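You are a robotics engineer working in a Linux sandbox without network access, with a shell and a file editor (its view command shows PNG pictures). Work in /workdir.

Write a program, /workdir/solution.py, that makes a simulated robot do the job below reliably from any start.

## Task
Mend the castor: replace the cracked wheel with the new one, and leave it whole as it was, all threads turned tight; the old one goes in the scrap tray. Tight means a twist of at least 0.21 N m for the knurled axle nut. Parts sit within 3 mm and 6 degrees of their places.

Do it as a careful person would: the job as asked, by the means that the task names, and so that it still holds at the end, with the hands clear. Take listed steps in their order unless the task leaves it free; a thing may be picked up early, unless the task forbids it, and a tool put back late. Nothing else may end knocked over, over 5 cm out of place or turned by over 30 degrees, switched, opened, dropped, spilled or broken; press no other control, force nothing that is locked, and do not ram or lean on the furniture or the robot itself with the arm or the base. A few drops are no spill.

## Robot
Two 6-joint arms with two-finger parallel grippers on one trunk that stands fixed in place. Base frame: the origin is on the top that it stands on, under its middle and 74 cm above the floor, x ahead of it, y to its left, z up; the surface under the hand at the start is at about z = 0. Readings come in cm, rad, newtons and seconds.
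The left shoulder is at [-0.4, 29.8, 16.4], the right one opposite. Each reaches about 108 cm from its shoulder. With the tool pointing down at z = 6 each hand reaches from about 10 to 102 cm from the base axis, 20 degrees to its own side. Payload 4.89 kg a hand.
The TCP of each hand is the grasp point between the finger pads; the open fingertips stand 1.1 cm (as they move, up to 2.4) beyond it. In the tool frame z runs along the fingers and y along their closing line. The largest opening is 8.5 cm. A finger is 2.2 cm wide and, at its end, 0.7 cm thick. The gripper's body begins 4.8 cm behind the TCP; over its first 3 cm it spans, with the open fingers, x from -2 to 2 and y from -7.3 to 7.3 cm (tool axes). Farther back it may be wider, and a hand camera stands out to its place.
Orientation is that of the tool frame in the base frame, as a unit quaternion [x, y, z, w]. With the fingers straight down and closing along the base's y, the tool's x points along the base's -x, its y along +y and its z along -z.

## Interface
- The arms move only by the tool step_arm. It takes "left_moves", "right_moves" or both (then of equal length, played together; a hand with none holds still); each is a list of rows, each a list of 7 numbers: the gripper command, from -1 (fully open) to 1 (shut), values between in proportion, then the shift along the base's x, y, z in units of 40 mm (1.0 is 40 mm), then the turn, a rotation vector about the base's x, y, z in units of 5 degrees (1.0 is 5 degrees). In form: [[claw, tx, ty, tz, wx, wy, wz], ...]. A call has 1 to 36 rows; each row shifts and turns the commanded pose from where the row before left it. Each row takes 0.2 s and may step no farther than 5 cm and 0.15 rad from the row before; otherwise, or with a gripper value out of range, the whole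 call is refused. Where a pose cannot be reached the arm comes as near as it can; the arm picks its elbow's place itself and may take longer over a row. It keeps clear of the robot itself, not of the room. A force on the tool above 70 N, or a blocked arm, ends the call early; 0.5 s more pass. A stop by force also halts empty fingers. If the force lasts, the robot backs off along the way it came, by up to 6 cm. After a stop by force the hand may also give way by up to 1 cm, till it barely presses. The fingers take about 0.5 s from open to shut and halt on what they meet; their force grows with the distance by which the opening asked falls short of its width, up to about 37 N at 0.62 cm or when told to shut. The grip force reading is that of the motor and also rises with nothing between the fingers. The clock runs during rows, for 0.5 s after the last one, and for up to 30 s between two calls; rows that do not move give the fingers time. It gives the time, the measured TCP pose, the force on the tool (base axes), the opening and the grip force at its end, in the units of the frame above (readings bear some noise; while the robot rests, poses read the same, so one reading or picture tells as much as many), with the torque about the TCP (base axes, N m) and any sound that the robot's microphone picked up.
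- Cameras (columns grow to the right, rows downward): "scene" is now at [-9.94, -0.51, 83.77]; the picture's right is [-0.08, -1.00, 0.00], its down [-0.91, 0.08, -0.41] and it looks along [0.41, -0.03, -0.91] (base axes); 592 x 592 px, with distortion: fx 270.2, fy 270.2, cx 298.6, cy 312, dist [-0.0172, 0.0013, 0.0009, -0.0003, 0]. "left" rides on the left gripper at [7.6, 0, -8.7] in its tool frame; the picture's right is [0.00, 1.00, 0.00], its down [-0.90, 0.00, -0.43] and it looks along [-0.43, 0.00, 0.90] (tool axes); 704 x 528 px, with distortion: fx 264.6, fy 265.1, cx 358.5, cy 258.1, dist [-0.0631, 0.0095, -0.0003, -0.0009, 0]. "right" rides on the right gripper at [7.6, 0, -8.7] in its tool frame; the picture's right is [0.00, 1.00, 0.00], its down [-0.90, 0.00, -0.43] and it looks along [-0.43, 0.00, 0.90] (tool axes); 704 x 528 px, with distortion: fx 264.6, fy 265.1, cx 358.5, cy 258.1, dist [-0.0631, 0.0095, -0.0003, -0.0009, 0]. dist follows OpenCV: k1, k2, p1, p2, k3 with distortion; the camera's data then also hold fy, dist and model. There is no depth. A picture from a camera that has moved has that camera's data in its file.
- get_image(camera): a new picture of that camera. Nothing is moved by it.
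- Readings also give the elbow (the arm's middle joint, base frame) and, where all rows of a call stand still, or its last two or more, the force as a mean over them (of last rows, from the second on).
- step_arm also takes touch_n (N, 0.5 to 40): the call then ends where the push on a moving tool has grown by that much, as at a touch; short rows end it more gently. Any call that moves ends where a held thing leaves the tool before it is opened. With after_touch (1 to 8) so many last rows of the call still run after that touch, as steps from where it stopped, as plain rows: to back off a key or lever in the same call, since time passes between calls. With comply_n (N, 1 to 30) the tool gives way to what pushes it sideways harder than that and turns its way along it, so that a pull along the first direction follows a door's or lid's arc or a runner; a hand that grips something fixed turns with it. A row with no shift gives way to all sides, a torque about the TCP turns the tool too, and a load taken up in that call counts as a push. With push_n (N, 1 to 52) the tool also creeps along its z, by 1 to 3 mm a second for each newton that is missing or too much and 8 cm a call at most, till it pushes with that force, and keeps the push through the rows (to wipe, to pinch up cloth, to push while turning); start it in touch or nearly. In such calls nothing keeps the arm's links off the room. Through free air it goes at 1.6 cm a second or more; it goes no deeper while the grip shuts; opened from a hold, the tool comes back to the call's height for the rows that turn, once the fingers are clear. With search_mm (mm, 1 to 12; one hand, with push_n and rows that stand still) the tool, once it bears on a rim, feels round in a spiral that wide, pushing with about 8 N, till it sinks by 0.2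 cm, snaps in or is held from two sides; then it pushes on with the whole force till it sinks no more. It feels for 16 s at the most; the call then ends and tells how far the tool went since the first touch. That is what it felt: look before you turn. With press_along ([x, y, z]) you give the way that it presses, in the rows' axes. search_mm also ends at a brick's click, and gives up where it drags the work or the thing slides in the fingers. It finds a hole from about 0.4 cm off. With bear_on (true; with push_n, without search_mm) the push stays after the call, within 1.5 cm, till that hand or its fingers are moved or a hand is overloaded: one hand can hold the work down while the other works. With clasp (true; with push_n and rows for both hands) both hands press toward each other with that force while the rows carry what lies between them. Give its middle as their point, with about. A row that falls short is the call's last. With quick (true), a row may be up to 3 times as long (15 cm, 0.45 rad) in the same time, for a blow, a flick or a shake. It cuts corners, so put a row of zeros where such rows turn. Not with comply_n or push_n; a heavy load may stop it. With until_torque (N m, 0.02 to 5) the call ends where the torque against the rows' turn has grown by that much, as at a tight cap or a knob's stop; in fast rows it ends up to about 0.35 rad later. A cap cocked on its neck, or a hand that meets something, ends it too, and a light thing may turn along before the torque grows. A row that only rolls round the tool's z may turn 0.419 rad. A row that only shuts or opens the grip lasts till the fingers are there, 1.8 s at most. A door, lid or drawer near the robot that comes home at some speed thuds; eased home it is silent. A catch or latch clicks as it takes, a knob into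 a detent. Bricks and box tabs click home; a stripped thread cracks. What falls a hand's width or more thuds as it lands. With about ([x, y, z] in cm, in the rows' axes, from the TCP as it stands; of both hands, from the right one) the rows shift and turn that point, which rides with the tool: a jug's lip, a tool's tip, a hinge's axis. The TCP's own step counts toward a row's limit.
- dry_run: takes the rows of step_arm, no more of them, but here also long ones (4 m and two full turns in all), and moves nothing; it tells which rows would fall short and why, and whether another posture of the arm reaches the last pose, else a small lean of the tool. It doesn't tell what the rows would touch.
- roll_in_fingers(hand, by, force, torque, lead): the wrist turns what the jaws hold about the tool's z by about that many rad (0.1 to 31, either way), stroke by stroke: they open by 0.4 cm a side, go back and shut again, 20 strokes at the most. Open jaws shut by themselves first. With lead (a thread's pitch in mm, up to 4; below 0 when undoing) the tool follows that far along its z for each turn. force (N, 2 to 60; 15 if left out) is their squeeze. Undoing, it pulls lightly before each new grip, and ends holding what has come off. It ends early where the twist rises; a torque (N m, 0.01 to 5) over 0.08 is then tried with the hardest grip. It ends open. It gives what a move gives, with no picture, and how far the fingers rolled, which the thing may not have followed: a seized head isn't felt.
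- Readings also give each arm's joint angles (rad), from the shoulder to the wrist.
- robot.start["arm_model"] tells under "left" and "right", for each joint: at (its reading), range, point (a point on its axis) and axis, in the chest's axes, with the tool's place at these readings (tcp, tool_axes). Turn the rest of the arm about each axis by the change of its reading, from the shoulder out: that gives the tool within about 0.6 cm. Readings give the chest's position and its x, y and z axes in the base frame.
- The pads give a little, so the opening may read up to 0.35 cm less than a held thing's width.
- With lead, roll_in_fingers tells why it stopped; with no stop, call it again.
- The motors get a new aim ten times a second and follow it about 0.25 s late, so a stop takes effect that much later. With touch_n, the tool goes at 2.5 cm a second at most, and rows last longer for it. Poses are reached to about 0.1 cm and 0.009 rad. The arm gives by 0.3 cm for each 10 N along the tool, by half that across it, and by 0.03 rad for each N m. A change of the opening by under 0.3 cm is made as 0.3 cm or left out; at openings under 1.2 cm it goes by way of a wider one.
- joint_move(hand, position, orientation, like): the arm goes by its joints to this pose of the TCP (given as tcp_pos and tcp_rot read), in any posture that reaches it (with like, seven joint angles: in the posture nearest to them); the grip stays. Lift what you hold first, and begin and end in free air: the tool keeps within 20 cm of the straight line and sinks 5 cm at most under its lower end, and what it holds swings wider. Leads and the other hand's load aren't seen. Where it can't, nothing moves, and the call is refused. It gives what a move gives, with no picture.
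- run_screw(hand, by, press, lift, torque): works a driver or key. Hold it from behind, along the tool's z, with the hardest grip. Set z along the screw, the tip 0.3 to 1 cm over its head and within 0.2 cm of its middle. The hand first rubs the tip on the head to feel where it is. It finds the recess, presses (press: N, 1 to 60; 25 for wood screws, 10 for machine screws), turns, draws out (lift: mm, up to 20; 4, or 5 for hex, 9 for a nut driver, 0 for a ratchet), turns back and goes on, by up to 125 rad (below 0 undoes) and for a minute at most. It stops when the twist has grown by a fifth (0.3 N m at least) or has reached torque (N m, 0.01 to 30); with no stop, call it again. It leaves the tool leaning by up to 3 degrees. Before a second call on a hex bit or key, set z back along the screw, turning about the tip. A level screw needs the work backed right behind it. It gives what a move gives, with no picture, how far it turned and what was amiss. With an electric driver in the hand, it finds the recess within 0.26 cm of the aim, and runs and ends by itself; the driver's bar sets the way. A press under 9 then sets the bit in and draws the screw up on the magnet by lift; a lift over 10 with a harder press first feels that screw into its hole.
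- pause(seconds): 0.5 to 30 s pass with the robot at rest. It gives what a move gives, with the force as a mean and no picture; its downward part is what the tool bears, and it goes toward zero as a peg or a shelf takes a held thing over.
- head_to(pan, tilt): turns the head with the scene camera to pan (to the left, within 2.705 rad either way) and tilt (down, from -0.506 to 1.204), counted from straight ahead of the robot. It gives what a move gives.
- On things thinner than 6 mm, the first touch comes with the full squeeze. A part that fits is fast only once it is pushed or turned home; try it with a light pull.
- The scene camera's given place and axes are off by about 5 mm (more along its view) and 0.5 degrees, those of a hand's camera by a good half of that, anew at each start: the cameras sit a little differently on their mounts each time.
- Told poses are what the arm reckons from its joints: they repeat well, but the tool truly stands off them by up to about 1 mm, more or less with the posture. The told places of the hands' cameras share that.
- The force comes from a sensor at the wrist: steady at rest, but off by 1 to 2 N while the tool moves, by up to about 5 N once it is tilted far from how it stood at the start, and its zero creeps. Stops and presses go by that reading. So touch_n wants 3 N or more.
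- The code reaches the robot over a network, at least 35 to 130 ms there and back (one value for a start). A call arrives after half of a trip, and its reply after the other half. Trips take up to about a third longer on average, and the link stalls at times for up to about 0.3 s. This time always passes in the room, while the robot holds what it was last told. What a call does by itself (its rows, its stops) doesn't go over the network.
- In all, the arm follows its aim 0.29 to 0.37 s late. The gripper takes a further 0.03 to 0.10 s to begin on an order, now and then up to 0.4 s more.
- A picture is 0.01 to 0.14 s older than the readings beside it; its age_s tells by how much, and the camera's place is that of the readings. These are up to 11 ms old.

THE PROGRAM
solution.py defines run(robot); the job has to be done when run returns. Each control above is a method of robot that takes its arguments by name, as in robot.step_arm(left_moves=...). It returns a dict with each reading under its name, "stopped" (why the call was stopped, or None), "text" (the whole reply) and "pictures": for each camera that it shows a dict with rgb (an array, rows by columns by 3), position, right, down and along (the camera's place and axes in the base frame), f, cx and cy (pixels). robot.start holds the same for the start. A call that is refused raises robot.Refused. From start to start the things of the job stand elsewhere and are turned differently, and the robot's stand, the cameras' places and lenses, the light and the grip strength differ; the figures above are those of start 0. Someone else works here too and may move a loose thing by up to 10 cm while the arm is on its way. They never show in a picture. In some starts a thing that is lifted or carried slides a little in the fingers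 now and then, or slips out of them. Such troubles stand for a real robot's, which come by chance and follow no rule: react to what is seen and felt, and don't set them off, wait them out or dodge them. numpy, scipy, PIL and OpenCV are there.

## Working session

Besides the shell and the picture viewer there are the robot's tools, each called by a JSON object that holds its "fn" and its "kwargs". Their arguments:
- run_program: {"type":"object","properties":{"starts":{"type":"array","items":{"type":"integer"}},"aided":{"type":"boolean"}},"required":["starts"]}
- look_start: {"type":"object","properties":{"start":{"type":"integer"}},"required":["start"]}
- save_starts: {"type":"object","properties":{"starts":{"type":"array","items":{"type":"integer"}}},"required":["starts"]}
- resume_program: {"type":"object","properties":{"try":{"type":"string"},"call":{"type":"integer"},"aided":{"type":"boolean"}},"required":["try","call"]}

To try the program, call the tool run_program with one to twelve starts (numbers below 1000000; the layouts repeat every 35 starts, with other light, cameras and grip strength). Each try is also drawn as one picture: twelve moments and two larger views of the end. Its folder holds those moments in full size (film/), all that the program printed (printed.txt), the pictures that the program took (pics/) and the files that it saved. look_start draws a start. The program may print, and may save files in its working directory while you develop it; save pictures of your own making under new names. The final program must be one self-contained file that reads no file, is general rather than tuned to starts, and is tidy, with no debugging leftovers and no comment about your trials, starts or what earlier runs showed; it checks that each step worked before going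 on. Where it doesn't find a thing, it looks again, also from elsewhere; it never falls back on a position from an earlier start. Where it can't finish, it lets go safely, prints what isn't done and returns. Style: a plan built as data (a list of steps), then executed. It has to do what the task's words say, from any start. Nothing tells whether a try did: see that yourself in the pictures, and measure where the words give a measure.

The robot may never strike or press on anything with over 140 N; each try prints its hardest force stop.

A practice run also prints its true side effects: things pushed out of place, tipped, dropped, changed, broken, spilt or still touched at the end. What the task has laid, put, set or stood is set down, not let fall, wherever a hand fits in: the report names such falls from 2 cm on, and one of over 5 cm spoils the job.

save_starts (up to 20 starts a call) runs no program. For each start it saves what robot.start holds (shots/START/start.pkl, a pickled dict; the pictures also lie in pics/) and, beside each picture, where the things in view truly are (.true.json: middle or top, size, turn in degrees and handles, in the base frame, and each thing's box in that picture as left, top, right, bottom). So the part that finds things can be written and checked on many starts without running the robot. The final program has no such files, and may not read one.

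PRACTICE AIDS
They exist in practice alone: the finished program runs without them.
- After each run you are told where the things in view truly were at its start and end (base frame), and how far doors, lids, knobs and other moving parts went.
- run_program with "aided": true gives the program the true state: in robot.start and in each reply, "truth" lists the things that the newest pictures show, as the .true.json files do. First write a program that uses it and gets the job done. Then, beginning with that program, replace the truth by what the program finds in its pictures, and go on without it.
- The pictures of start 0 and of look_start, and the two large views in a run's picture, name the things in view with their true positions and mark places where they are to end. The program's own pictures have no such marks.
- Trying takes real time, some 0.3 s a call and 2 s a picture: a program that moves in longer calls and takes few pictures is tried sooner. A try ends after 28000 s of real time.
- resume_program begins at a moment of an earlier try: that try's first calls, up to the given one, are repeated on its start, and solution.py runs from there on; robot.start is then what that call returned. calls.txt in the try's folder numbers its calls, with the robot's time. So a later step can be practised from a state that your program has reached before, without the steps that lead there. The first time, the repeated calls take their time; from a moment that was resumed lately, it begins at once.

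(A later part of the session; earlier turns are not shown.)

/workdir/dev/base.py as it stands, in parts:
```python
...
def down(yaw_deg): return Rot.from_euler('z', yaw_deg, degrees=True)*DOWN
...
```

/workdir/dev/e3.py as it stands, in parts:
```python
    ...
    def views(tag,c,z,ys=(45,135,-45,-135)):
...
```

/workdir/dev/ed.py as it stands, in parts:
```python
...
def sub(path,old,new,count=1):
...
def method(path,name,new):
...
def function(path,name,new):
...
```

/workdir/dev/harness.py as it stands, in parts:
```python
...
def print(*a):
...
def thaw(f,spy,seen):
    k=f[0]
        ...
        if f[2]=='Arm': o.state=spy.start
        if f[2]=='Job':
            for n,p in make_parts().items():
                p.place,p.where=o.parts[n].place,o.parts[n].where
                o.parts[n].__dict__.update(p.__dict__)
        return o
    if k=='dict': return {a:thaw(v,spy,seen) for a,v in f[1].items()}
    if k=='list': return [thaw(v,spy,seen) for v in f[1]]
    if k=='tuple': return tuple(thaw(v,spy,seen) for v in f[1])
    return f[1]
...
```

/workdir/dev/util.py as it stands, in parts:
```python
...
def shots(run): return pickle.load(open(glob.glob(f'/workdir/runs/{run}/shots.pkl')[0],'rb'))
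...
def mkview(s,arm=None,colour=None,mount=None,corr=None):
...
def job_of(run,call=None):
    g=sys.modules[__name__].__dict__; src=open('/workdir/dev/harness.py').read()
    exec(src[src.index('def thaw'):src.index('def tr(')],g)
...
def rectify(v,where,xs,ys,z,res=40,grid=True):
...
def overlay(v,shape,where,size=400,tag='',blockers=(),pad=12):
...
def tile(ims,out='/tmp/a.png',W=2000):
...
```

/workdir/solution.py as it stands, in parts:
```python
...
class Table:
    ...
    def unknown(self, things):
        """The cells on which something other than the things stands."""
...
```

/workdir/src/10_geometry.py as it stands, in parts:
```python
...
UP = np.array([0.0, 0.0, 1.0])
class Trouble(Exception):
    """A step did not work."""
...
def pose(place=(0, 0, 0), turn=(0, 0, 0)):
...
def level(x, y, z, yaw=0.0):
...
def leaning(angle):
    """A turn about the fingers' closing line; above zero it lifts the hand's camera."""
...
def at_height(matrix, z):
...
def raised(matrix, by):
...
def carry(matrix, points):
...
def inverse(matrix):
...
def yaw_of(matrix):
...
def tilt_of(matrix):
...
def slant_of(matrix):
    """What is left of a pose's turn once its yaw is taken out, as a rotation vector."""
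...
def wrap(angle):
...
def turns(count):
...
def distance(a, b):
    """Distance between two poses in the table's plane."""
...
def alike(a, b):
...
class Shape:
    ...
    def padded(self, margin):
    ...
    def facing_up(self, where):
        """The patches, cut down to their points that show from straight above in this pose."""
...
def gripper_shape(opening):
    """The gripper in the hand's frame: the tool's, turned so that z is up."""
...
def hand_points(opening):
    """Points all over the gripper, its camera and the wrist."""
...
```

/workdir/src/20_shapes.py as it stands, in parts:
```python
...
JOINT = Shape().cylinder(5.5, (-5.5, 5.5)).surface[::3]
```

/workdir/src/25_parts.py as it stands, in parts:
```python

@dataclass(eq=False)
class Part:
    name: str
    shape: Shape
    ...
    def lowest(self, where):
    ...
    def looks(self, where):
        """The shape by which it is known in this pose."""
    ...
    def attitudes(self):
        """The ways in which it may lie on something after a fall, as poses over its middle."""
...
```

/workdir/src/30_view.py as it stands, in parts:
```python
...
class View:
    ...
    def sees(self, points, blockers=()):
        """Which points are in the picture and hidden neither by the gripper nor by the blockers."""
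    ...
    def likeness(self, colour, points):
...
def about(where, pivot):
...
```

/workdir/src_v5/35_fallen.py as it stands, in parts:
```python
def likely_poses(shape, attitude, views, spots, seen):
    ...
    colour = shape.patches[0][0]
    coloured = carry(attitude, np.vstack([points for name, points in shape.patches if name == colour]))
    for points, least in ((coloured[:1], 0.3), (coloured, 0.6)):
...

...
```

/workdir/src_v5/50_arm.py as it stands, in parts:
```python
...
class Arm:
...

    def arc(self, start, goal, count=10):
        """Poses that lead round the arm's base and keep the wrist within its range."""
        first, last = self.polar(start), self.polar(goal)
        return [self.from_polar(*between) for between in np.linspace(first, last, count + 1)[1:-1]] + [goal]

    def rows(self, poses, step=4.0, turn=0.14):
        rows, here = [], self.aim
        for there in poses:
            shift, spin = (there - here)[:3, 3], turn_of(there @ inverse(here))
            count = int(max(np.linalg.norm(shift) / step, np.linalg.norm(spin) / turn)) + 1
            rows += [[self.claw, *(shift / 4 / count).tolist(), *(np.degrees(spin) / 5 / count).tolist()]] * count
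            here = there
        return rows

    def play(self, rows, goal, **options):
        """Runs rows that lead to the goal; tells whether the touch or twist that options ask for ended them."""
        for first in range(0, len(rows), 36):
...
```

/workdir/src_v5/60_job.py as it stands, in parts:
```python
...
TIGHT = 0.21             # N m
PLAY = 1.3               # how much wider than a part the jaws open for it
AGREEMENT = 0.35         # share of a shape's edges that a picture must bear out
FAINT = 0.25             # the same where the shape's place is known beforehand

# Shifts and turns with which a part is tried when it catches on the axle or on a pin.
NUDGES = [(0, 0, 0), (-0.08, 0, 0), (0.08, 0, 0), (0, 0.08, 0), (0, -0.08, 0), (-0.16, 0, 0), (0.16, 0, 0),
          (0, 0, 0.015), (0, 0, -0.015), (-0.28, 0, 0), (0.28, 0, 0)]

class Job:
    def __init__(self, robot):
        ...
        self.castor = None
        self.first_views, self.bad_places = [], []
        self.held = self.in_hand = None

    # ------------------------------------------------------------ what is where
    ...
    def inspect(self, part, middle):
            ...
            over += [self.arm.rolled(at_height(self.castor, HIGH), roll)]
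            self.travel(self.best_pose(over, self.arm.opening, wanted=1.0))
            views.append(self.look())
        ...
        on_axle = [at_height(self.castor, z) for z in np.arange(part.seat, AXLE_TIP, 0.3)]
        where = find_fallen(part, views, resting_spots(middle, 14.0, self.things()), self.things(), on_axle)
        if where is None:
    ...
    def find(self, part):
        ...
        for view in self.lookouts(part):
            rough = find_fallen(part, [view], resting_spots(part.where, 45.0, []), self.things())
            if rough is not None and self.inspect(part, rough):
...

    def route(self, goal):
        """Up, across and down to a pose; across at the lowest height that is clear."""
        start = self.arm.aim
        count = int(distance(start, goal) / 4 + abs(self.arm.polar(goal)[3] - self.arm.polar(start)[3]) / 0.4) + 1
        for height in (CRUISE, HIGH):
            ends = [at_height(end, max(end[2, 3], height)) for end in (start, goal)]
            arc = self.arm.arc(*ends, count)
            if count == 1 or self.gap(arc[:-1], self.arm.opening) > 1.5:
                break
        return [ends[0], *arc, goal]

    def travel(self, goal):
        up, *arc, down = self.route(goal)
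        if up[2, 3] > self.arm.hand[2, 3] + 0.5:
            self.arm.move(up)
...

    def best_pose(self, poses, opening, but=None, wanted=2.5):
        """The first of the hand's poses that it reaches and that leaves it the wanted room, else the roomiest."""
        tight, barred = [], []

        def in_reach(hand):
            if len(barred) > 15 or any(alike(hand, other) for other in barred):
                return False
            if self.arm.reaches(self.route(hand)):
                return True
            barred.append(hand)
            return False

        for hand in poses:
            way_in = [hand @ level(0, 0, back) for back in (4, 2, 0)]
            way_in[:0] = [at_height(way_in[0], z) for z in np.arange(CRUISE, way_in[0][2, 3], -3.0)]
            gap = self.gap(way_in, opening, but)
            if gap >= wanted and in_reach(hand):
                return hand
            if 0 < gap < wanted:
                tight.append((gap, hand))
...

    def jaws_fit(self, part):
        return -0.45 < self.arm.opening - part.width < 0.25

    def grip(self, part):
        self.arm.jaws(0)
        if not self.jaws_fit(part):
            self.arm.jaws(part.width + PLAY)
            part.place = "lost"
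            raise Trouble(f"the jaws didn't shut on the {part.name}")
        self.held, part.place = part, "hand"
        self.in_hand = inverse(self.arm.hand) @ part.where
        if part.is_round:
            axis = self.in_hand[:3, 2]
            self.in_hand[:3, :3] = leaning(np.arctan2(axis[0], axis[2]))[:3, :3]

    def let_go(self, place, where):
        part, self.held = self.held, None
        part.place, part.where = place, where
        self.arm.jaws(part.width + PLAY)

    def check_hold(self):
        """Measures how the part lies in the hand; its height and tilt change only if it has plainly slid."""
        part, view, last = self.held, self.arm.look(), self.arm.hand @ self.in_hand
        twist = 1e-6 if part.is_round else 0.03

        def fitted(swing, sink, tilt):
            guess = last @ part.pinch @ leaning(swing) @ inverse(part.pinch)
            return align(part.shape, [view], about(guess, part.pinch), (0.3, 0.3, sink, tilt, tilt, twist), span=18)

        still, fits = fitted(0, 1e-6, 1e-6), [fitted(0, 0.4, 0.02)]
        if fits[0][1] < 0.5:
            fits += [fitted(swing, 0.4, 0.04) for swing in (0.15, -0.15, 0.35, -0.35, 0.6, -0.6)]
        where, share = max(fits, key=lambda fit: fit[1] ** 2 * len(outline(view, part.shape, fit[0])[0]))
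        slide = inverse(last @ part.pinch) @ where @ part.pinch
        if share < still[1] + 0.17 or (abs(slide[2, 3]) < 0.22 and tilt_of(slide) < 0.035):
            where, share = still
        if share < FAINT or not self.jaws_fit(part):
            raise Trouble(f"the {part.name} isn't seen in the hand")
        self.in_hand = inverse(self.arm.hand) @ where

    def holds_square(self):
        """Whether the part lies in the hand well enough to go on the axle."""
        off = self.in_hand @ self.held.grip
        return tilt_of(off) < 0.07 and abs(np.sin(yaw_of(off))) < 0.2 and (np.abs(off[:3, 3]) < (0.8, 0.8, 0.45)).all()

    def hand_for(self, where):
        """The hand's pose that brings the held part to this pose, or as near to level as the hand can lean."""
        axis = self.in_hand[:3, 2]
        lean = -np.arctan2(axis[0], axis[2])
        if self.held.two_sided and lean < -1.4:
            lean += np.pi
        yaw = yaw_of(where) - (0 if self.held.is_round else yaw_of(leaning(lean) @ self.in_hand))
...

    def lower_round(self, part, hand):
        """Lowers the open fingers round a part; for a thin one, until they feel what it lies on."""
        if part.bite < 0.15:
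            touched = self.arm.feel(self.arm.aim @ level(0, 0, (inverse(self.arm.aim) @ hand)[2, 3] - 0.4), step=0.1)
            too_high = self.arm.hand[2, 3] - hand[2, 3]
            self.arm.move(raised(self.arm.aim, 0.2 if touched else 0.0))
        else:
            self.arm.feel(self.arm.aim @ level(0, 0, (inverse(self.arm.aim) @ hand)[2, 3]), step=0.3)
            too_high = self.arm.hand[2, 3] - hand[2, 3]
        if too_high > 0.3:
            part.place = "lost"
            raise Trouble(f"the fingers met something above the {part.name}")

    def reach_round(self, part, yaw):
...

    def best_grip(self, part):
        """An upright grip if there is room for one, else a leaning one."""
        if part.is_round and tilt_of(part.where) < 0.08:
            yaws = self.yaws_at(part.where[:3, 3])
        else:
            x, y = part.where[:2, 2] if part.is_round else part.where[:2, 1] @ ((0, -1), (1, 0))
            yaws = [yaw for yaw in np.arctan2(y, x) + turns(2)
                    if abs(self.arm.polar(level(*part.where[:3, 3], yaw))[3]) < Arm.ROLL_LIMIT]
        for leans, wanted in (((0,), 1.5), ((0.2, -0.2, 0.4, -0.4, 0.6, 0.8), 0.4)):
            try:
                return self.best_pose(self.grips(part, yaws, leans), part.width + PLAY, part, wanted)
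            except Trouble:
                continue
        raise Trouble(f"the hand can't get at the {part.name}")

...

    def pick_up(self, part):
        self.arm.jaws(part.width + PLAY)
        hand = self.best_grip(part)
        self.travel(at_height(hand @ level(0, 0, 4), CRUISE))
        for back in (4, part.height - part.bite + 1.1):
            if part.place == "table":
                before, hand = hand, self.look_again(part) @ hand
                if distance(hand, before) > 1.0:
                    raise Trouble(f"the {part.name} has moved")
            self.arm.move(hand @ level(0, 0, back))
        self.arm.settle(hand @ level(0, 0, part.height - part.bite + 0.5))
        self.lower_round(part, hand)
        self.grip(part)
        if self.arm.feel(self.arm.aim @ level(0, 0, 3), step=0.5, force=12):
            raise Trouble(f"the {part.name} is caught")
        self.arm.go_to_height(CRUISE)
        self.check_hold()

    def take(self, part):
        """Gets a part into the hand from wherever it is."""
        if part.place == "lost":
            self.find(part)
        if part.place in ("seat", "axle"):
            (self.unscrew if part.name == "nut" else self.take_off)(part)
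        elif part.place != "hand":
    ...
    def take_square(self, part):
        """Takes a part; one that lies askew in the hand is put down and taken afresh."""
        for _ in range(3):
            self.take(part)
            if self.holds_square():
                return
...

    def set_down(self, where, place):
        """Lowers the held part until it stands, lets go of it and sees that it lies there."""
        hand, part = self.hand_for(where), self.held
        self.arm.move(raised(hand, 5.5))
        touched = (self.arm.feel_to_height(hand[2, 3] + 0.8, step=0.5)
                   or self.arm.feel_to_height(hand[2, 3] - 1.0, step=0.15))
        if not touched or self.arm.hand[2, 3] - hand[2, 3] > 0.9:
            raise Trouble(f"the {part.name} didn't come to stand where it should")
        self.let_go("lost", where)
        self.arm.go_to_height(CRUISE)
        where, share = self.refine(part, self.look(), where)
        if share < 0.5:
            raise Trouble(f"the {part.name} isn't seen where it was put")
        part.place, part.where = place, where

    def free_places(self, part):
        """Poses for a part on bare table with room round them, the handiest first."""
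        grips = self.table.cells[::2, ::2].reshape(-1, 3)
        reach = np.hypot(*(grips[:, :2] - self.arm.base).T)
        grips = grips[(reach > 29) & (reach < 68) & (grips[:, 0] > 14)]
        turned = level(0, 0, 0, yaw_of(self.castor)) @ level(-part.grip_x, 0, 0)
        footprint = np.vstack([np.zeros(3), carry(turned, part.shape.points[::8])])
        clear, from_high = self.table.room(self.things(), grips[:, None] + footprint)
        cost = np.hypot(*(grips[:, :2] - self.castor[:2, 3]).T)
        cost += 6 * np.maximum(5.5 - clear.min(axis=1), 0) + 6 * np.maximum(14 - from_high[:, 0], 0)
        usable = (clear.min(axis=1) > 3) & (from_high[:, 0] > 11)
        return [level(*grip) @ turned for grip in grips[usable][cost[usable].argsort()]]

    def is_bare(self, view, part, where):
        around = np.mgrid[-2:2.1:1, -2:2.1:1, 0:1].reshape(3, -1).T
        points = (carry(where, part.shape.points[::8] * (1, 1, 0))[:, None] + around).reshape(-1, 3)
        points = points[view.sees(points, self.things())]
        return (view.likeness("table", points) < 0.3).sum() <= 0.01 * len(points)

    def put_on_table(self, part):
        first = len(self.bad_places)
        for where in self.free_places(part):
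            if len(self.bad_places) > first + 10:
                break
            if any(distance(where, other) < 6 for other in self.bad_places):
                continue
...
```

```bash
cd /workdir && cat > /tmp/e.py <<'E'
import sys; sys.path.insert(0,'/workdir/dev')
from ed import *
sub('35','for name, points in shape.patches if name == colour]))','for name, points in shape.facing_up(attitude) if name == colour]))')
function('35','find_fallen','''
def find_fallen(part, views, spots, things, guesses=(), least=0.5):
    """The pose of a part that lies anyhow on one of the spots, or near a guess; None if the views don't show it."""
    seen = np.array([view.sees(spots + min(part.height, 1.0) * UP, things) for view in views])
    guesses = [*guesses, *(guess for attitude in part.attitudes()
                           for guess in likely_poses(part.looks(attitude), attitude, views, spots, seen))]

    def support(share, where):
        """Weighs the share of edges that are borne out by how many are in view."""
        return share ** 2 * sum(len(outline(view, part.looks(where), where, things)[0]) for view in views)

    guesses.sort(key=lambda guess: -support(agreement(part.looks(guess), views, guess, things, reach=3), guess))
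    spread = (0.5, 0.5, 0.4, 0.2, 0.2, 1e-6 if part.is_round else 0.1)
    found = []
    for guess in guesses[:12]:
        shape = part.looks(guess)
        where, _ = align(shape, views, about(guess, part.pinch), spread, 6, things)
        share = np.mean(sorted(agreement(shape, [view], where, things) for view in views)[-2:])
        merit = share * colour_fit(shape, views, where, things, surroundings=False)
        if merit > least and part.lowest(where) > -0.35:
            found.append((support(merit, where), where))
    return max(found, key=lambda entry: entry[0])[1] if found else None
''')
E
python3 /tmp/e.py
cat > src/40_table.py <<'E'


# ---------------------------------------------------------------- the table

class Table:
    """Where bare table has been seen, and where something unknown stands, which counts as tall."""

    TALL = 28.0

    def __init__(self):
        self.cells = np.moveaxis(np.mgrid[-15:100, -80:81, 0:1], 0, -1)[:, :, 0].astype(float)
        self.bare = np.zeros(self.cells.shape[:2], bool)
        self.covered = self.bare.copy()
        self.unknown = spatial.cKDTree(np.zeros((0, 2)))

    def note(self, view, things):
        """Takes in a view; things are the (shape, pose) of what is known to be there."""
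        seen = view.sees(self.cells.reshape(-1, 3), things).reshape(self.bare.shape)
        self.bare |= seen & (view.likeness("table", self.cells) > 0.5)
        self.covered = (self.covered | seen) & ~self.bare
        self.covered &= spatial.cKDTree(surfaces(things)[:, :2]).query(self.cells[..., :2])[0] > 2.5
        self.unknown = spatial.cKDTree(self.cells[ndimage.binary_opening(self.covered, np.ones((3, 3)))][:, :2])

    def from_unknown(self, points):
        """How far points are from anything unknown, up to 5 cm."""
        away = np.minimum(self.unknown.query(points[:, :2], distance_upper_bound=5)[0], 5)
        return np.where(points[:, 2] < self.TALL, away, 5)

    def room(self, things, points):
        """How far points are from anything but bare table, and from anything that is high."""
        known = surfaces(things)
        holes = self.cells[ndimage.binary_opening(~self.bare, np.ones((2, 2)))]
        return [spatial.cKDTree(np.vstack([others[:, :2], self.unknown.data])).query(points[..., :2])[0]
                for others in (np.vstack([known, holes]), known[known[:, 2] > 5])]


def surfaces(things):
    return np.vstack([carry(where, shape.surface) for shape, where in things])
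E
cat > /tmp/e.py <<'E'
import sys; sys.path.insert(0,'/workdir/dev')
from ed import *
method('50','arc','''
    def arc(self, start, goal, count=10):
        """Poses that lead round the arm's base and keep the wrist within its range."""
        first, last = (np.r_[self.polar(end), slant_of(end)] for end in (start, goal))
        return [self.from_polar(*between[:4]) @ pose(turn=between[4:])
                for between in np.linspace(first, last, count + 1)[1:-1]] + [goal]

    def body(self, hand, opening):
        """Points all over the hand and the joints behind it."""
        last = carry(hand, (0, 0, 24.2))
        sideways = level(0, 0, 0, self.polar(level(*last))[0])[:3, 1]
        link = np.cross(sideways, hand[:3, 2])
        before = last - 10 * link / np.linalg.norm(link)
        return np.vstack([carry(hand, hand_points(round(opening, 1))),
                          before + JOINT, before + self.sign * 12.7 * sideways + JOINT])
''')
sub('60','''PLAY = 1.3               # how much wider than a part the jaws open for it
''','''APPROACH = 5.0           # length of the hand's straight way in and out
''')
sub('25','''

@dataclass(eq=False)''','''

PLAY = 1.3               # how much wider than a part the jaws open for it
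LEANS = (0, 0.2, -0.2, 0.4, -0.4, 0.6, -0.6, 0.8, -0.85, 1.0)


@dataclass(eq=False)''')
sub('60','''        self.first_views, self.bad_places = [], []
        self.held = self.in_hand = None
''','''        self.first_views, self.bad_places, self.bad_grips = [], [], []
        self.held = self.in_hand = None
        self.width = 0.0         # of the held part between the fingers
        self.hold_seen = False   # whether a picture has borne out in_hand
''')
method('60','inspect','''
    def spots(self, middle, radius, things):
        """Where a fallen part may rest within radius of the middle, clear of anything unknown."""
        spots = resting_spots(middle, radius, things)
        return spots[self.table.from_unknown(spots) > 0.8]

    def inspect(self, part, middle):
        """Looks from three sides for a part that lies anyhow near a place; tells whether it is there."""
        views, self.first_roll = [], wrap(3 * self.first_roll + 2.2) / 3
        for roll in sorted(self.first_roll + turns(3) - 2.1, key=lambda roll: -roll * self.arm.polar(self.arm.aim)[3]):
            over = [self.arm.rolled(at_height(middle, z), roll) for z in (CRUISE, HIGH)]
            over += [self.arm.rolled(at_height(self.castor, HIGH), roll)]
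            self.travel(self.best_pose(over, self.arm.opening, wanted=1.0))
            views.append(self.look())
        if self.shows_on_seat(part, views):
            part.place, part.where = "seat", self.seat(part)
            return True
        on_axle = [at_height(self.castor, z) for z in np.arange(part.seat, AXLE_TIP, 0.3)]
        where = find_fallen(part, views, self.spots(middle, 14.0, self.things()), self.things(), on_axle)
        if where is None:
            return False
        upright, flat = tilt_of(where) < 0.15, level(*where[:3, 3], yaw_of(where))
        if upright and distance(where, self.castor) < 0.4:
            part.place, part.where = "axle", level(*self.castor[:2, 3], max(where[2, 3], part.seat), yaw_of(where))
        elif upright and where[2, 3] < 0.2:
            part.place, part.where = "table", at_height(flat, 0)
        else:
            part.place, part.where = "astray", flat if tilt_of(where) < 0.08 else where
        return True
''')
sub('60','''        self.hold_seen = False   # whether a picture has borne out in_hand
''','''        self.hold_seen = False   # whether a picture has borne out in_hand
        self.first_roll = -0.7   # changes from one inspection to the next
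''')
sub('60','rough = find_fallen(part, [view], resting_spots(part.where, 45.0, []), self.things())','rough = find_fallen(part, [view], self.spots(part.where, 45.0, []), self.things(), least=0.4)')
method('60','gap','''
    def gap(self, hands, opening, but=None, load=np.zeros((0, 3))):
        """How near the hand at these poses, and points that ride with it, come to anything."""
        points = np.vstack([np.vstack([self.arm.body(hand, opening), carry(hand, load)]) for hand in hands])
        return min(self.table.from_unknown(points).min(),
                   *(shape.gap(carry(inverse(where), points)) for shape, where in self.things(but)))

    def over_table(self, hand, opening):
        """How far all of the arm but the fingers stays above the table."""
        points = self.arm.body(hand, opening)
        return points[np.linalg.norm(points - hand[:3, 3], axis=1) > opening / 2 + 4, 2].min()
''')
method('60','route','''
    def route(self, goal):
        """Up, across and down to a pose; across at the lowest height that is clear."""
        start = self.arm.aim
        turn = abs(self.arm.polar(goal)[3] - self.arm.polar(start)[3]) + 2 * np.linalg.norm(slant_of(goal) - slant_of(start))
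        count = int(distance(start, goal) / 4 + turn / 0.4) + 1
        load = carry(self.in_hand, self.held.shape.padded(1.0).surface) if self.held else np.zeros((0, 3))
        for height in (CRUISE, HIGH):
            ends = [at_height(end, max(end[2, 3], height)) for end in (start, goal)]
            arc = self.arm.arc(*ends, count)
            if count == 1 or self.gap(arc[:-1], self.arm.opening, load=load) > 1.5:
                break
        return [ends[0], *arc, goal]
''')
method('60','best_pose','''
    def best_pose(self, poses, opening, but=None, wanted=2.5):
        """The first of the hand's poses that it reaches and that leaves it the wanted room, else the roomiest."""
        tight = []
        for hand in poses:
            if abs(self.arm.polar(hand)[3]) > Arm.ROLL_LIMIT + 0.01 or self.over_table(hand, opening) < 0.5:
                continue
            way_in = [hand @ level(0, 0, back) for back in (APPROACH, APPROACH / 2, 0.3)]
            way_in += [at_height(way_in[0], z) for z in np.arange(CRUISE, way_in[0][2, 3], -3.0)]
            gap = self.gap(way_in, opening, but)
            if gap >= wanted and self.arm.reaches(self.route(hand)):
                return hand
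            if 0 < gap < wanted:
                tight.append((gap, hand))
        for _, hand in sorted(tight, key=lambda entry: -entry[0]):
            if self.arm.reaches(self.route(hand)):
                return hand
        raise Trouble("no pose with room for the hand is in reach")
''')
method('60','jaws_fit','''
    def jaws_fit(self, slack=0.0):
        return self.arm.opening > 0.25 and -0.45 - slack < self.arm.opening - self.width < 0.25 + slack

    def open_for(self, width):
        self.width = width
        self.arm.jaws(width + PLAY)
''')
method('60','grip','''
    def grip(self, part):
        self.arm.jaws(0)
        if not self.jaws_fit(0.5 if part.place == "astray" else 0.0):
            self.open_for(self.width)
            part.place = "lost"
            raise Trouble(f"the jaws didn't shut on the {part.name}")
        self.held, part.place, self.hold_seen = part, "hand", False
        self.in_hand = inverse(self.arm.hand) @ part.where
        axis = self.in_hand[:3, 2]
        if part.is_round and abs(axis[1]) < 0.5:
            self.in_hand[:3, :3] = leaning(np.arctan2(axis[0], axis[2]))[:3, :3]
''')
method('60','let_go','''
    def let_go(self, place, where):
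        part, self.held = self.held, None
        part.place, part.where = place, where
        self.open_for(max(self.width, self.arm.opening))
''')
method('60','check_hold','''
    def check_hold(self):
        """Measures how the part lies in the hand; its height and tilt change only if it has plainly slid."""
        part, view, last = self.held, self.arm.look(), self.arm.hand @ self.in_hand
        if not self.jaws_fit(slack=8.5):
            raise Trouble(f"the {part.name} isn't in the hand")
        twist = 1e-6 if part.is_round else 0.03

        def fitted(swing, sink, tilt):
            guess = last @ part.pinch @ leaning(swing) @ inverse(part.pinch)
            return align(part.shape, [view], about(guess, part.pinch), (0.3, 0.3, sink, tilt, tilt, twist), span=18)

        self.hold_seen = False
        if tilt_of(self.in_hand) < 1.0 and self.jaws_fit():
            still, fits = fitted(0, 1e-6, 1e-6), [fitted(0, 0.4, 0.02)]
            if fits[0][1] < 0.5:
                fits += [fitted(swing, 0.4, 0.04) for swing in (0.15, -0.15, 0.35, -0.35, 0.6, -0.6)]
            where, share = max(fits, key=lambda fit: fit[1] ** 2 * len(outline(view, part.shape, fit[0])[0]))
            slide = inverse(last @ part.pinch) @ where @ part.pinch
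            if share < still[1] + 0.17 or (abs(slide[2, 3]) < 0.22 and tilt_of(slide) < 0.035):
                where, share = still
            if share > FAINT:
                self.in_hand, self.hold_seen = inverse(self.arm.hand) @ where, True
''')
method('60','holds_square','''
    def holds_square(self):
        """Whether the part is seen to lie in the hand well enough to go on the axle."""
        off = self.in_hand @ self.held.grip
        return (self.hold_seen and tilt_of(off) < 0.07 and abs(np.sin(yaw_of(off))) < 0.2
                and (np.abs(off[:3, 3]) < (0.8, 0.8, 0.45)).all())
''')
method('60','hand_for','''
    def hand_for(self, where):
        """The upright hand's pose that brings the held part to this place and yaw."""
        turned = level(0, 0, 0, yaw_of(where) - (0 if self.held.is_round else yaw_of(self.in_hand)))
        return level(*(where[:3, 3] - carry(turned, self.in_hand[:3, 3]))) @ turned
''')
method('60','lower_round','''
    def lower_round(self, part, hand):
        """Lowers the open fingers round a part; for a thin one, until they feel what it lies on."""
        thin = part.bite < 0.15
        way = (inverse(self.arm.aim) @ hand)[2, 3] - 0.4 * thin
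        touched = self.arm.feel(self.arm.aim @ level(0, 0, way), step=0.1 if thin else 0.3)
        short = (inverse(hand) @ self.arm.hand)[2, 3]
        if touched:
            self.arm.move(self.arm.aim @ level(0, 0, 0.2))
        if short > 0.3:
            part.place = "lost"
            raise Trouble(f"the fingers met something above the {part.name}")
''')
sub('60','''        self.arm.jaws(part.width + PLAY)
        self.travel(at_height(hand, CRUISE))
        self.arm.settle''','''        self.open_for(part.width)
        self.travel(at_height(hand, CRUISE))
        self.arm.settle''')
method('60','grips','')
method('60','best_grip','''
    def best_grip(self, part):
        """A square grip if there is room for one, else the next best: the hand's pose and the width."""
        grips = [grip for grip in part.grips(self.yaws_at(part.where[:3, 3]))
                 if not any(alike(grip[1], bad) for bad in self.bad_grips)]
        for (square, width), group in itertools.groupby(grips, lambda grip: (grip[0] < 0.06, grip[2])):
            try:
                return self.best_pose([hand for _, hand, _ in group], width + PLAY, part, 1.5 if square else 0.5), width
            except Trouble:
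                continue
        part.place = "lost"
        self.bad_grips.clear()
        raise Trouble(f"the hand can't get at the {part.name}")
''')
method('60','pick_up','''
    def pick_up(self, part):
        hand, width = self.best_grip(part)
        self.open_for(width)
        self.travel(at_height(hand @ level(0, 0, APPROACH), CRUISE))
        if part.place == "table":
            for back in (4, part.height - part.bite + 1.1):
                before, hand = hand, self.look_again(part) @ hand
                if distance(hand, before) > 1.0:
                    raise Trouble(f"the {part.name} has moved")
                self.arm.move(hand @ level(0, 0, back))
            self.arm.settle(hand @ level(0, 0, part.height - part.bite + 0.5))
        self.bad_grips.append(hand)
        if part.place == "astray" and self.arm.feel(hand @ level(0, 0, APPROACH), step=0.5):
            part.place = "lost"
            raise Trouble(f"the hand met something on its way to the {part.name}")
        self.lower_round(part, hand)
        self.grip(part)
        if self.arm.feel(self.arm.aim @ level(0, 0, 3), step=0.5, force=12):
            raise Trouble(f"the {part.name} is caught")
        self.bad_grips.clear()
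        self.arm.go_to_height(CRUISE)
        self.check_hold()
''')
sub('60','''        for _ in range(3):
            self.take(part)
            if self.holds_square():''','''        for _ in range(4):
            self.take(part)
            if self.holds_square():''')
method('60','set_down','''
    def set_down(self, where, place):
        """Lowers the held part until it stands, lets go of it and sees that it lies there."""
        hand, part = self.hand_for(where), self.held
        self.arm.move(raised(hand, 5.5))
        touched = (self.arm.feel_to_height(hand[2, 3] + 0.8, step=0.5)
                   or self.arm.feel_to_height(hand[2, 3] - 1.0, step=0.15))
        if not touched or self.arm.hand[2, 3] - hand[2, 3] > 0.9:
            self.hold_seen = False
            raise Trouble(f"the {part.name} didn't come to stand where it should")
        self.let_go("lost", where)
        self.arm.go_to_height(CRUISE)
        where, share = self.refine(part, self.look(), where)
        if share < 0.5:
            raise Trouble(f"the {part.name} isn't seen where it was put")
        part.place, part.where = place, where

    def stances(self):
        """Poses of the hand in which the held part meets the table; first those that leave it low and foot down."""
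        part, found = self.held, []
        fingers = gripper_shape(round(self.width + PLAY, 1)).surface
        fingers = fingers[fingers[:, 2] < 0]
        for lean, aside in itertools.product(np.arange(-1.0, 1.5, 0.05), (0, 0.4, -0.4, 0.8, -0.8)):
            hand = pose(turn=(aside, 0, 0)) @ leaning(lean)
            where = hand @ self.in_hand
            hand = raised(hand, -min(part.lowest(where), carry(hand, fingers)[:, 2].min() + 0.15))
            middle = carry(hand @ self.in_hand, part.shape.surface).mean(axis=0)
            foot_up = part.overturned is not None and where[2, 2] < 0.4
            found.append((middle[2] + 10 * foot_up + 0.1 * abs(lean) + 0.5 * abs(aside), level(*-middle[:2], 0) @ hand))
        return [hand for _, hand in sorted(found, key=lambda entry: entry[0])]

    def ease_down(self, place):
        """Sets down a part that is held askew, so that it comes to lie as near to upright as the hand can lean."""
        part, opening = self.held, self.width + PLAY
        hands = (level(*place, yaw) @ stance for stance in self.stances() for yaw in self.yaws_at(place)[::2])
        hand = self.best_pose(itertools.islice(hands, 1500), opening, wanted=2.0)
        self.travel(at_height(hand @ level(0, 0, APPROACH), CRUISE))
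        if not (self.arm.feel(raised(hand, 1.0), step=0.5) or self.arm.feel_to_height(hand[2, 3] - 1.0, step=0.15)):
            raise Trouble(f"the {part.name} didn't meet the table")
        self.let_go("lost", self.arm.hand @ self.in_hand)
        self.arm.move(self.arm.aim @ level(0, 0, APPROACH))
        self.arm.go_to_height(CRUISE)
        self.find(part)
''')
method('60','free_places','''
    def free_places(self, part):
        """Poses for a part on bare table with room round them, the handiest first."""
        grips = self.table.cells[::2, ::2].reshape(-1, 3)
        reach = np.hypot(*(grips[:, :2] - self.arm.base).T)
        grips = grips[(reach > 29) & (reach < 68) & (grips[:, 0] > 14)]
        turned = level(0, 0, 0, yaw_of(self.castor)) @ level(-part.grip_x, 0, 0)
        clear, from_high = self.table.room(self.things(), grips[:, None] + self.footprint(part))
        cost = np.hypot(*(grips[:, :2] - self.castor[:2, 3]).T)
        cost += 6 * np.maximum(5.5 - clear.min(axis=1), 0) + 6 * np.maximum(14 - from_high[:, 0], 0)
        usable = (clear.min(axis=1) > 3) & (from_high[:, 0] > 11)
        return [level(*grip) @ turned for grip in grips[usable][cost[usable].argsort()]]
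''')
E
echo
```

```text
(no output)
```

```bash
cd /workdir && python3 - <<'E'
s=open('/tmp/e.py').read()
s=s[:s.index("method('60','free_places'")]
s=s.replace('''        views, self.first_roll = [], wrap(3 * self.first_roll + 2.2) / 3
        for roll in sorted(self.first_roll + turns(3) - 2.1, key=lambda roll: -roll * self.arm.polar(self.arm.aim)[3]):
''','''        views, rolls = [], np.array([-2.1, 0, 2.1]) + (0, 0.7, -0.7)[self.inspections % 3]
        self.inspections += 1
        for roll in rolls[::-1] if self.arm.polar(self.arm.aim)[3] > 0 else rolls:
''')
s=s.replace("        self.first_roll = -0.7   # changes from one inspection to the next\n","        self.inspections = 0\n")
s=s.replace('''        elif upright and where[2, 3] < 0.2:
            part.place, part.where = "table", at_height(flat, 0)
''','''        elif upright and where[2, 3] < 0.2:
            clear = self.table.room(self.things(), carry(flat, part.shape.points))[0].min() > 1.5
            part.place, part.where = "table" if clear else "astray", at_height(flat, 0)
''')
s=s.replace('''    def jaws_fit(self, slack=0.0):
        return self.arm.opening > 0.25 and -0.45''','''    def jaws_empty(self):
        return self.arm.opening < 0.25

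    def jaws_fit(self, slack=0.0):
        return not self.jaws_empty() and -0.45''')
s=s.replace("if not self.jaws_fit(slack=8.5):","if self.jaws_empty():")
s=s.replace("self.open_for(max(self.width, self.arm.opening))","self.arm.jaws(max(self.width, self.arm.opening) + PLAY)")
s=s.replace("(0, 0.4, -0.4, 0.8, -0.8)","(0, 0.3, -0.3, 0.6, -0.6)")
s=s.replace("itertools.islice(hands, 1500), opening, wanted=2.0","hands, self.width + PLAY, wanted=1.0").replace("        part, opening = self.held, self.width + PLAY\n","        part = self.held\n")
s=s.replace('''        self.bad_grips.append(hand)
        if part.place == "astray" and''','''        self.bad_grips.append(hand)
        astray = part.place == "astray"
        if astray and''')
s=s.replace('''        if self.arm.feel(self.arm.aim @ level(0, 0, 3), step=0.5, force=12):
            raise''','''        if (self.arm.feel(self.arm.aim @ level(0, 0, 3), step=0.5, force=12)
                or astray and self.arm.feel_to_height(CRUISE, step=0.5, force=12)):
            raise''')
s+="""
method('60','put_on_table','''
    def put_on_table(self, part):
        first = len(self.bad_places)
        for where in self.free_places(part):
            if len(self.bad_places) > first + 10:
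                break
            if any(distance(where, other) < 6 for other in self.bad_places):
                continue
            self.bad_places.append(where)
            hand = self.hand_for(where) if self.holds_square() else where @ part.grip
            if self.gap([raised(hand, 1.0)], part.width + PLAY) > 0.5 and self.arm.reaches(self.route(hand)):
                self.travel(at_height(hand, CRUISE))
                self.check_hold()
                if self.is_bare(self.look(), part, where):
                    if self.holds_square():
                        self.set_down(where, "table")
                    else:
                        self.ease_down(carry(where, part.shape.surface).mean(axis=0) * (1, 1, 0))
                    return self.bad_places.clear()
        raise Trouble(f"there is no free place for the {part.name}")
''')
method('60','lay_aside','''
    def lay_aside(self, part):
        if part.place == "lost":
            self.find(part)
        for _ in range(4):
            if part.place == "table":
                return
            self.take(part)
            self.put_on_table(part)
        raise Trouble(f"the {part.name} doesn't come to lie upright on the table")

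    def bring_square(self, hand):
        \"\"\"Carries the held part to above this pose of the hand, and sees that it hasn't slid.\"\"\"
        self.travel(at_height(hand, CRUISE))
        self.check_hold()
        if not self.holds_square():
            raise Trouble(f"the {self.held.name} has slid in the fingers")
''')
sub('60','''        self.travel(at_height(hand, CRUISE))
        self.check_hold()
        where = self.locate(self.tray''','''        self.bring_square(hand)
        where = self.locate(self.tray''')
sub('60','''        self.travel(at_height(self.hand_for(goal), CRUISE))
        self.check_hold()
        if not self.holds_square():
            raise Trouble(f"the {part.name} has slid in the fingers")
''','''        self.bring_square(self.hand_for(goal))
''')
sub('60','''            self.arm.move(raised(self.arm.aim, 0.4))
        raise Trouble''','''            self.arm.move(raised(self.arm.aim, 0.4))
        self.draw_off()
        self.put_on_table(part)
        part.place = "lost"
        raise Trouble''')
sub('60','if self.held and not self.jaws_fit(self.held):','if self.held and self.jaws_empty():')
sub('70','TRIES = 8','TRIES = 10')
"""
open('/tmp/e.py','w').write(s)
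E
python3 /tmp/e.py && grep -n "jaws_fit\|two_sided\|unknown(" src/*.py; python3 - <<'E'
s=open('/workdir/dev/harness.py').read()
s=s.replace("""        if f[2]=='Job':
""","""        if f[2]=='Table' and 'unknown' not in o.__dict__:
            o.covered&=~o.bare; o.unknown=None
        if f[2]=='Job':
            for a,v in dict(bad_grips=[],width=0.0,hold_seen=False,inspections=0).items(): o.__dict__.setdefault(a,v)
""").replace("""                o.parts[n].__dict__.update(p.__dict__)
""","""                o.parts[n].__dict__.update(p.__dict__)
            if o.table.unknown is None:
                t=o.table; t.covered&=spatial.cKDTree(surfaces(o.things())[:,:2]).query(t.cells[...,:2])[0]>2.5
                t.unknown=spatial.cKDTree(t.cells[ndimage.binary_opening(t.covered,np.ones((3,3)))][:,:2])
""")
open('/workdir/dev/harness.py','w').write(s)
E
cat > /tmp/v.py <<'E'
import sys; sys.path.insert(0,'/workdir/dev')
from util import *
import util
ims=[]
_al=util.align
def al(shape,views,*a,**k):
    w,q=_al(shape,views,*a,**k); print('   ',w[:3,3],'tilt %.2f yaw %.2f q %.2f'%(tilt_of(w),yaw_of(w),q),'col %.2f'%colour_fit(shape,views,w,a[-1],surroundings=False),sum(len(outline(v,shape,w,a[-1])[0]) for v in views)); return w,q
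util.align=al
for run,ids,name,call in (('026_start1',(63,64,65),'thread guard',436),('026_start2',(67,68,69),'fork plate',467)):
    S=shots(run); job=job_of(run,call); V=[mkview(S[i],job.arm) for i in ids]; p=job.parts[name]
    t=time.time(); w=find_fallen(p,V,job.spots(p.where,14,job.things()),job.things()); print(time.time()-t)
    print(carry(w,p.shape.surface).mean(0),np.degrees(tilt_of(w)))
    ims+=[overlay(v,p.looks(w),w,500) for v in V]
tile(ims,W=1500)
E
python3 /tmp/v.py
```

```text
src/40_table.py:24:    def from_unknown(self, points):
src/60_job.py:116:        return spots[self.table.from_unknown(spots) > 0.8]
src/60_job.py:160:        return min(self.table.from_unknown(points).min(),
src/60_job.py:277:    def jaws_fit(self, slack=0.0):
src/60_job.py:286:        if not self.jaws_fit(0.5 if part.place == "astray" else 0.0):
src/60_job.py:313:        if tilt_of(self.in_hand) < 1.0 and self.jaws_fit():
    [ 41.307 -12.939   0.333] tilt 3.00 yaw -0.00 q 0.58 col 1.00 562
    [ 41.477 -12.843  -0.723] tilt 0.16 yaw -0.01 q 0.71 col 1.00 363
    [ 41.283 -12.984   0.429] tilt 2.92 yaw -2.10 q 0.56 col 1.00 565
    [ 41.274 -12.962   0.474] tilt 2.95 yaw -3.12 q 0.55 col 1.00 565
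    [ 41.386 -13.022   0.733] tilt 2.91 yaw -0.04 q 0.54 col 1.00 575
    [ 41.221 -12.782   0.825] tilt 2.93 yaw 1.09 q 0.54 col 1.00 558
    [ 41.34  -13.04    0.723] tilt 2.88 yaw -1.06 q 0.54 col 1.00 573
    [ 41.183 -12.843   0.876] tilt 2.89 yaw 2.11 q 0.56 col 1.00 557
    [ 39.161 -13.797   2.499] tilt 1.59 yaw -2.75 q 0.28 col 0.94 574
    [ 41.459 -12.835  -0.692] tilt 0.15 yaw -1.08 q 0.68 col 1.00 363
    [ 41.464 -12.865  -0.728] tilt 0.14 yaw 1.07 q 0.70 col 1.00 364
    [ 41.446 -12.822  -0.651] tilt 0.16 yaw -0.03 q 0.68 col 1.00 363
5.108052968978882Traceback (most recent call last):
  File "/tmp/v.py", line 12, in <module>
    print(carry(w,p.shape.surface).mean(0),np.degrees(tilt_of(w)))
          ~~~~~^^^^^^^^^^^^^^^^^^^
  File "src", line 45, in carry
TypeError: 'NoneType' object is not subscriptable
```

View /tmp/a.png

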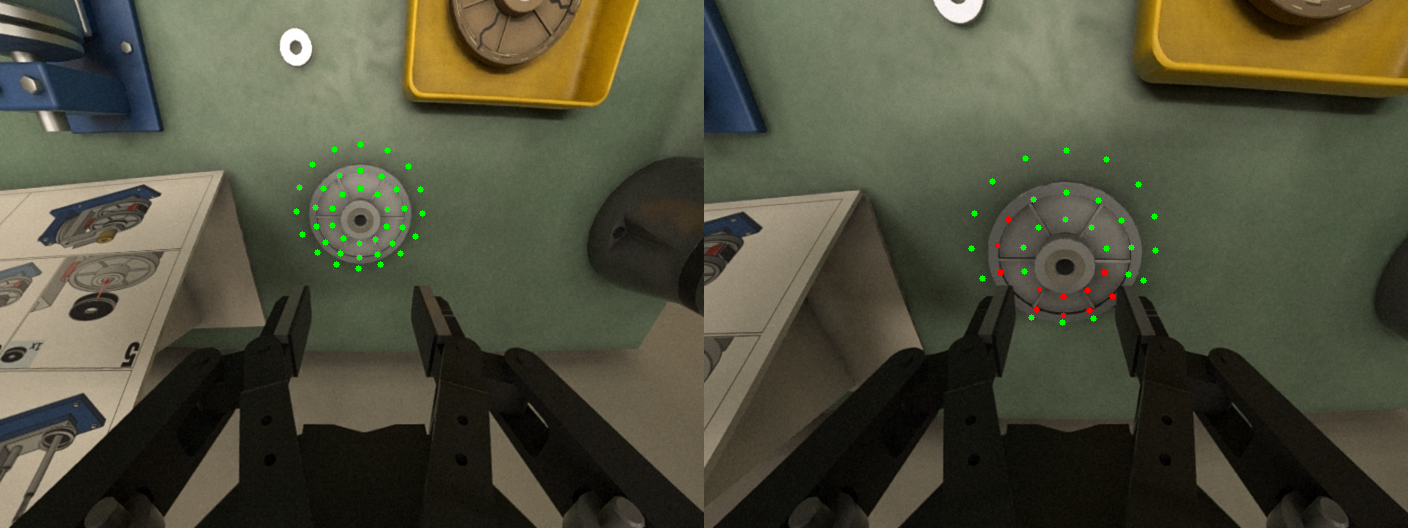

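```bash
cd /workdir && cat > /tmp/v2.py <<'E'
import sys; sys.path.insert(0,'/workdir/dev')
from util import *
S=shots('026_start1'); job=job_of('026_start1',436); V=[mkview(S[i],job.arm) for i in (63,64,65)]; p=job.parts['thread guard']
w=level(41.3,-12.9,1.05)@pose(turn=(np.pi,0,0))
ims=[]
for v in V:
    print(agreement(p.overturned,[v],w,job.things()))
    v.rgb=255*(v.rgb/255)**0.6
    ims.append(overlay(v,p.overturned,w,600,pad=6))
for v in V: ims.append(rectify(v,level(41.3,-12.9,0),(-3,3),(-3,3),1.05,res=100))
tile(ims,W=1800)
E
python3 /tmp/v2.py
```

```text
0.6026310299102002
0.5442119438066513
0.5064564119993794
```

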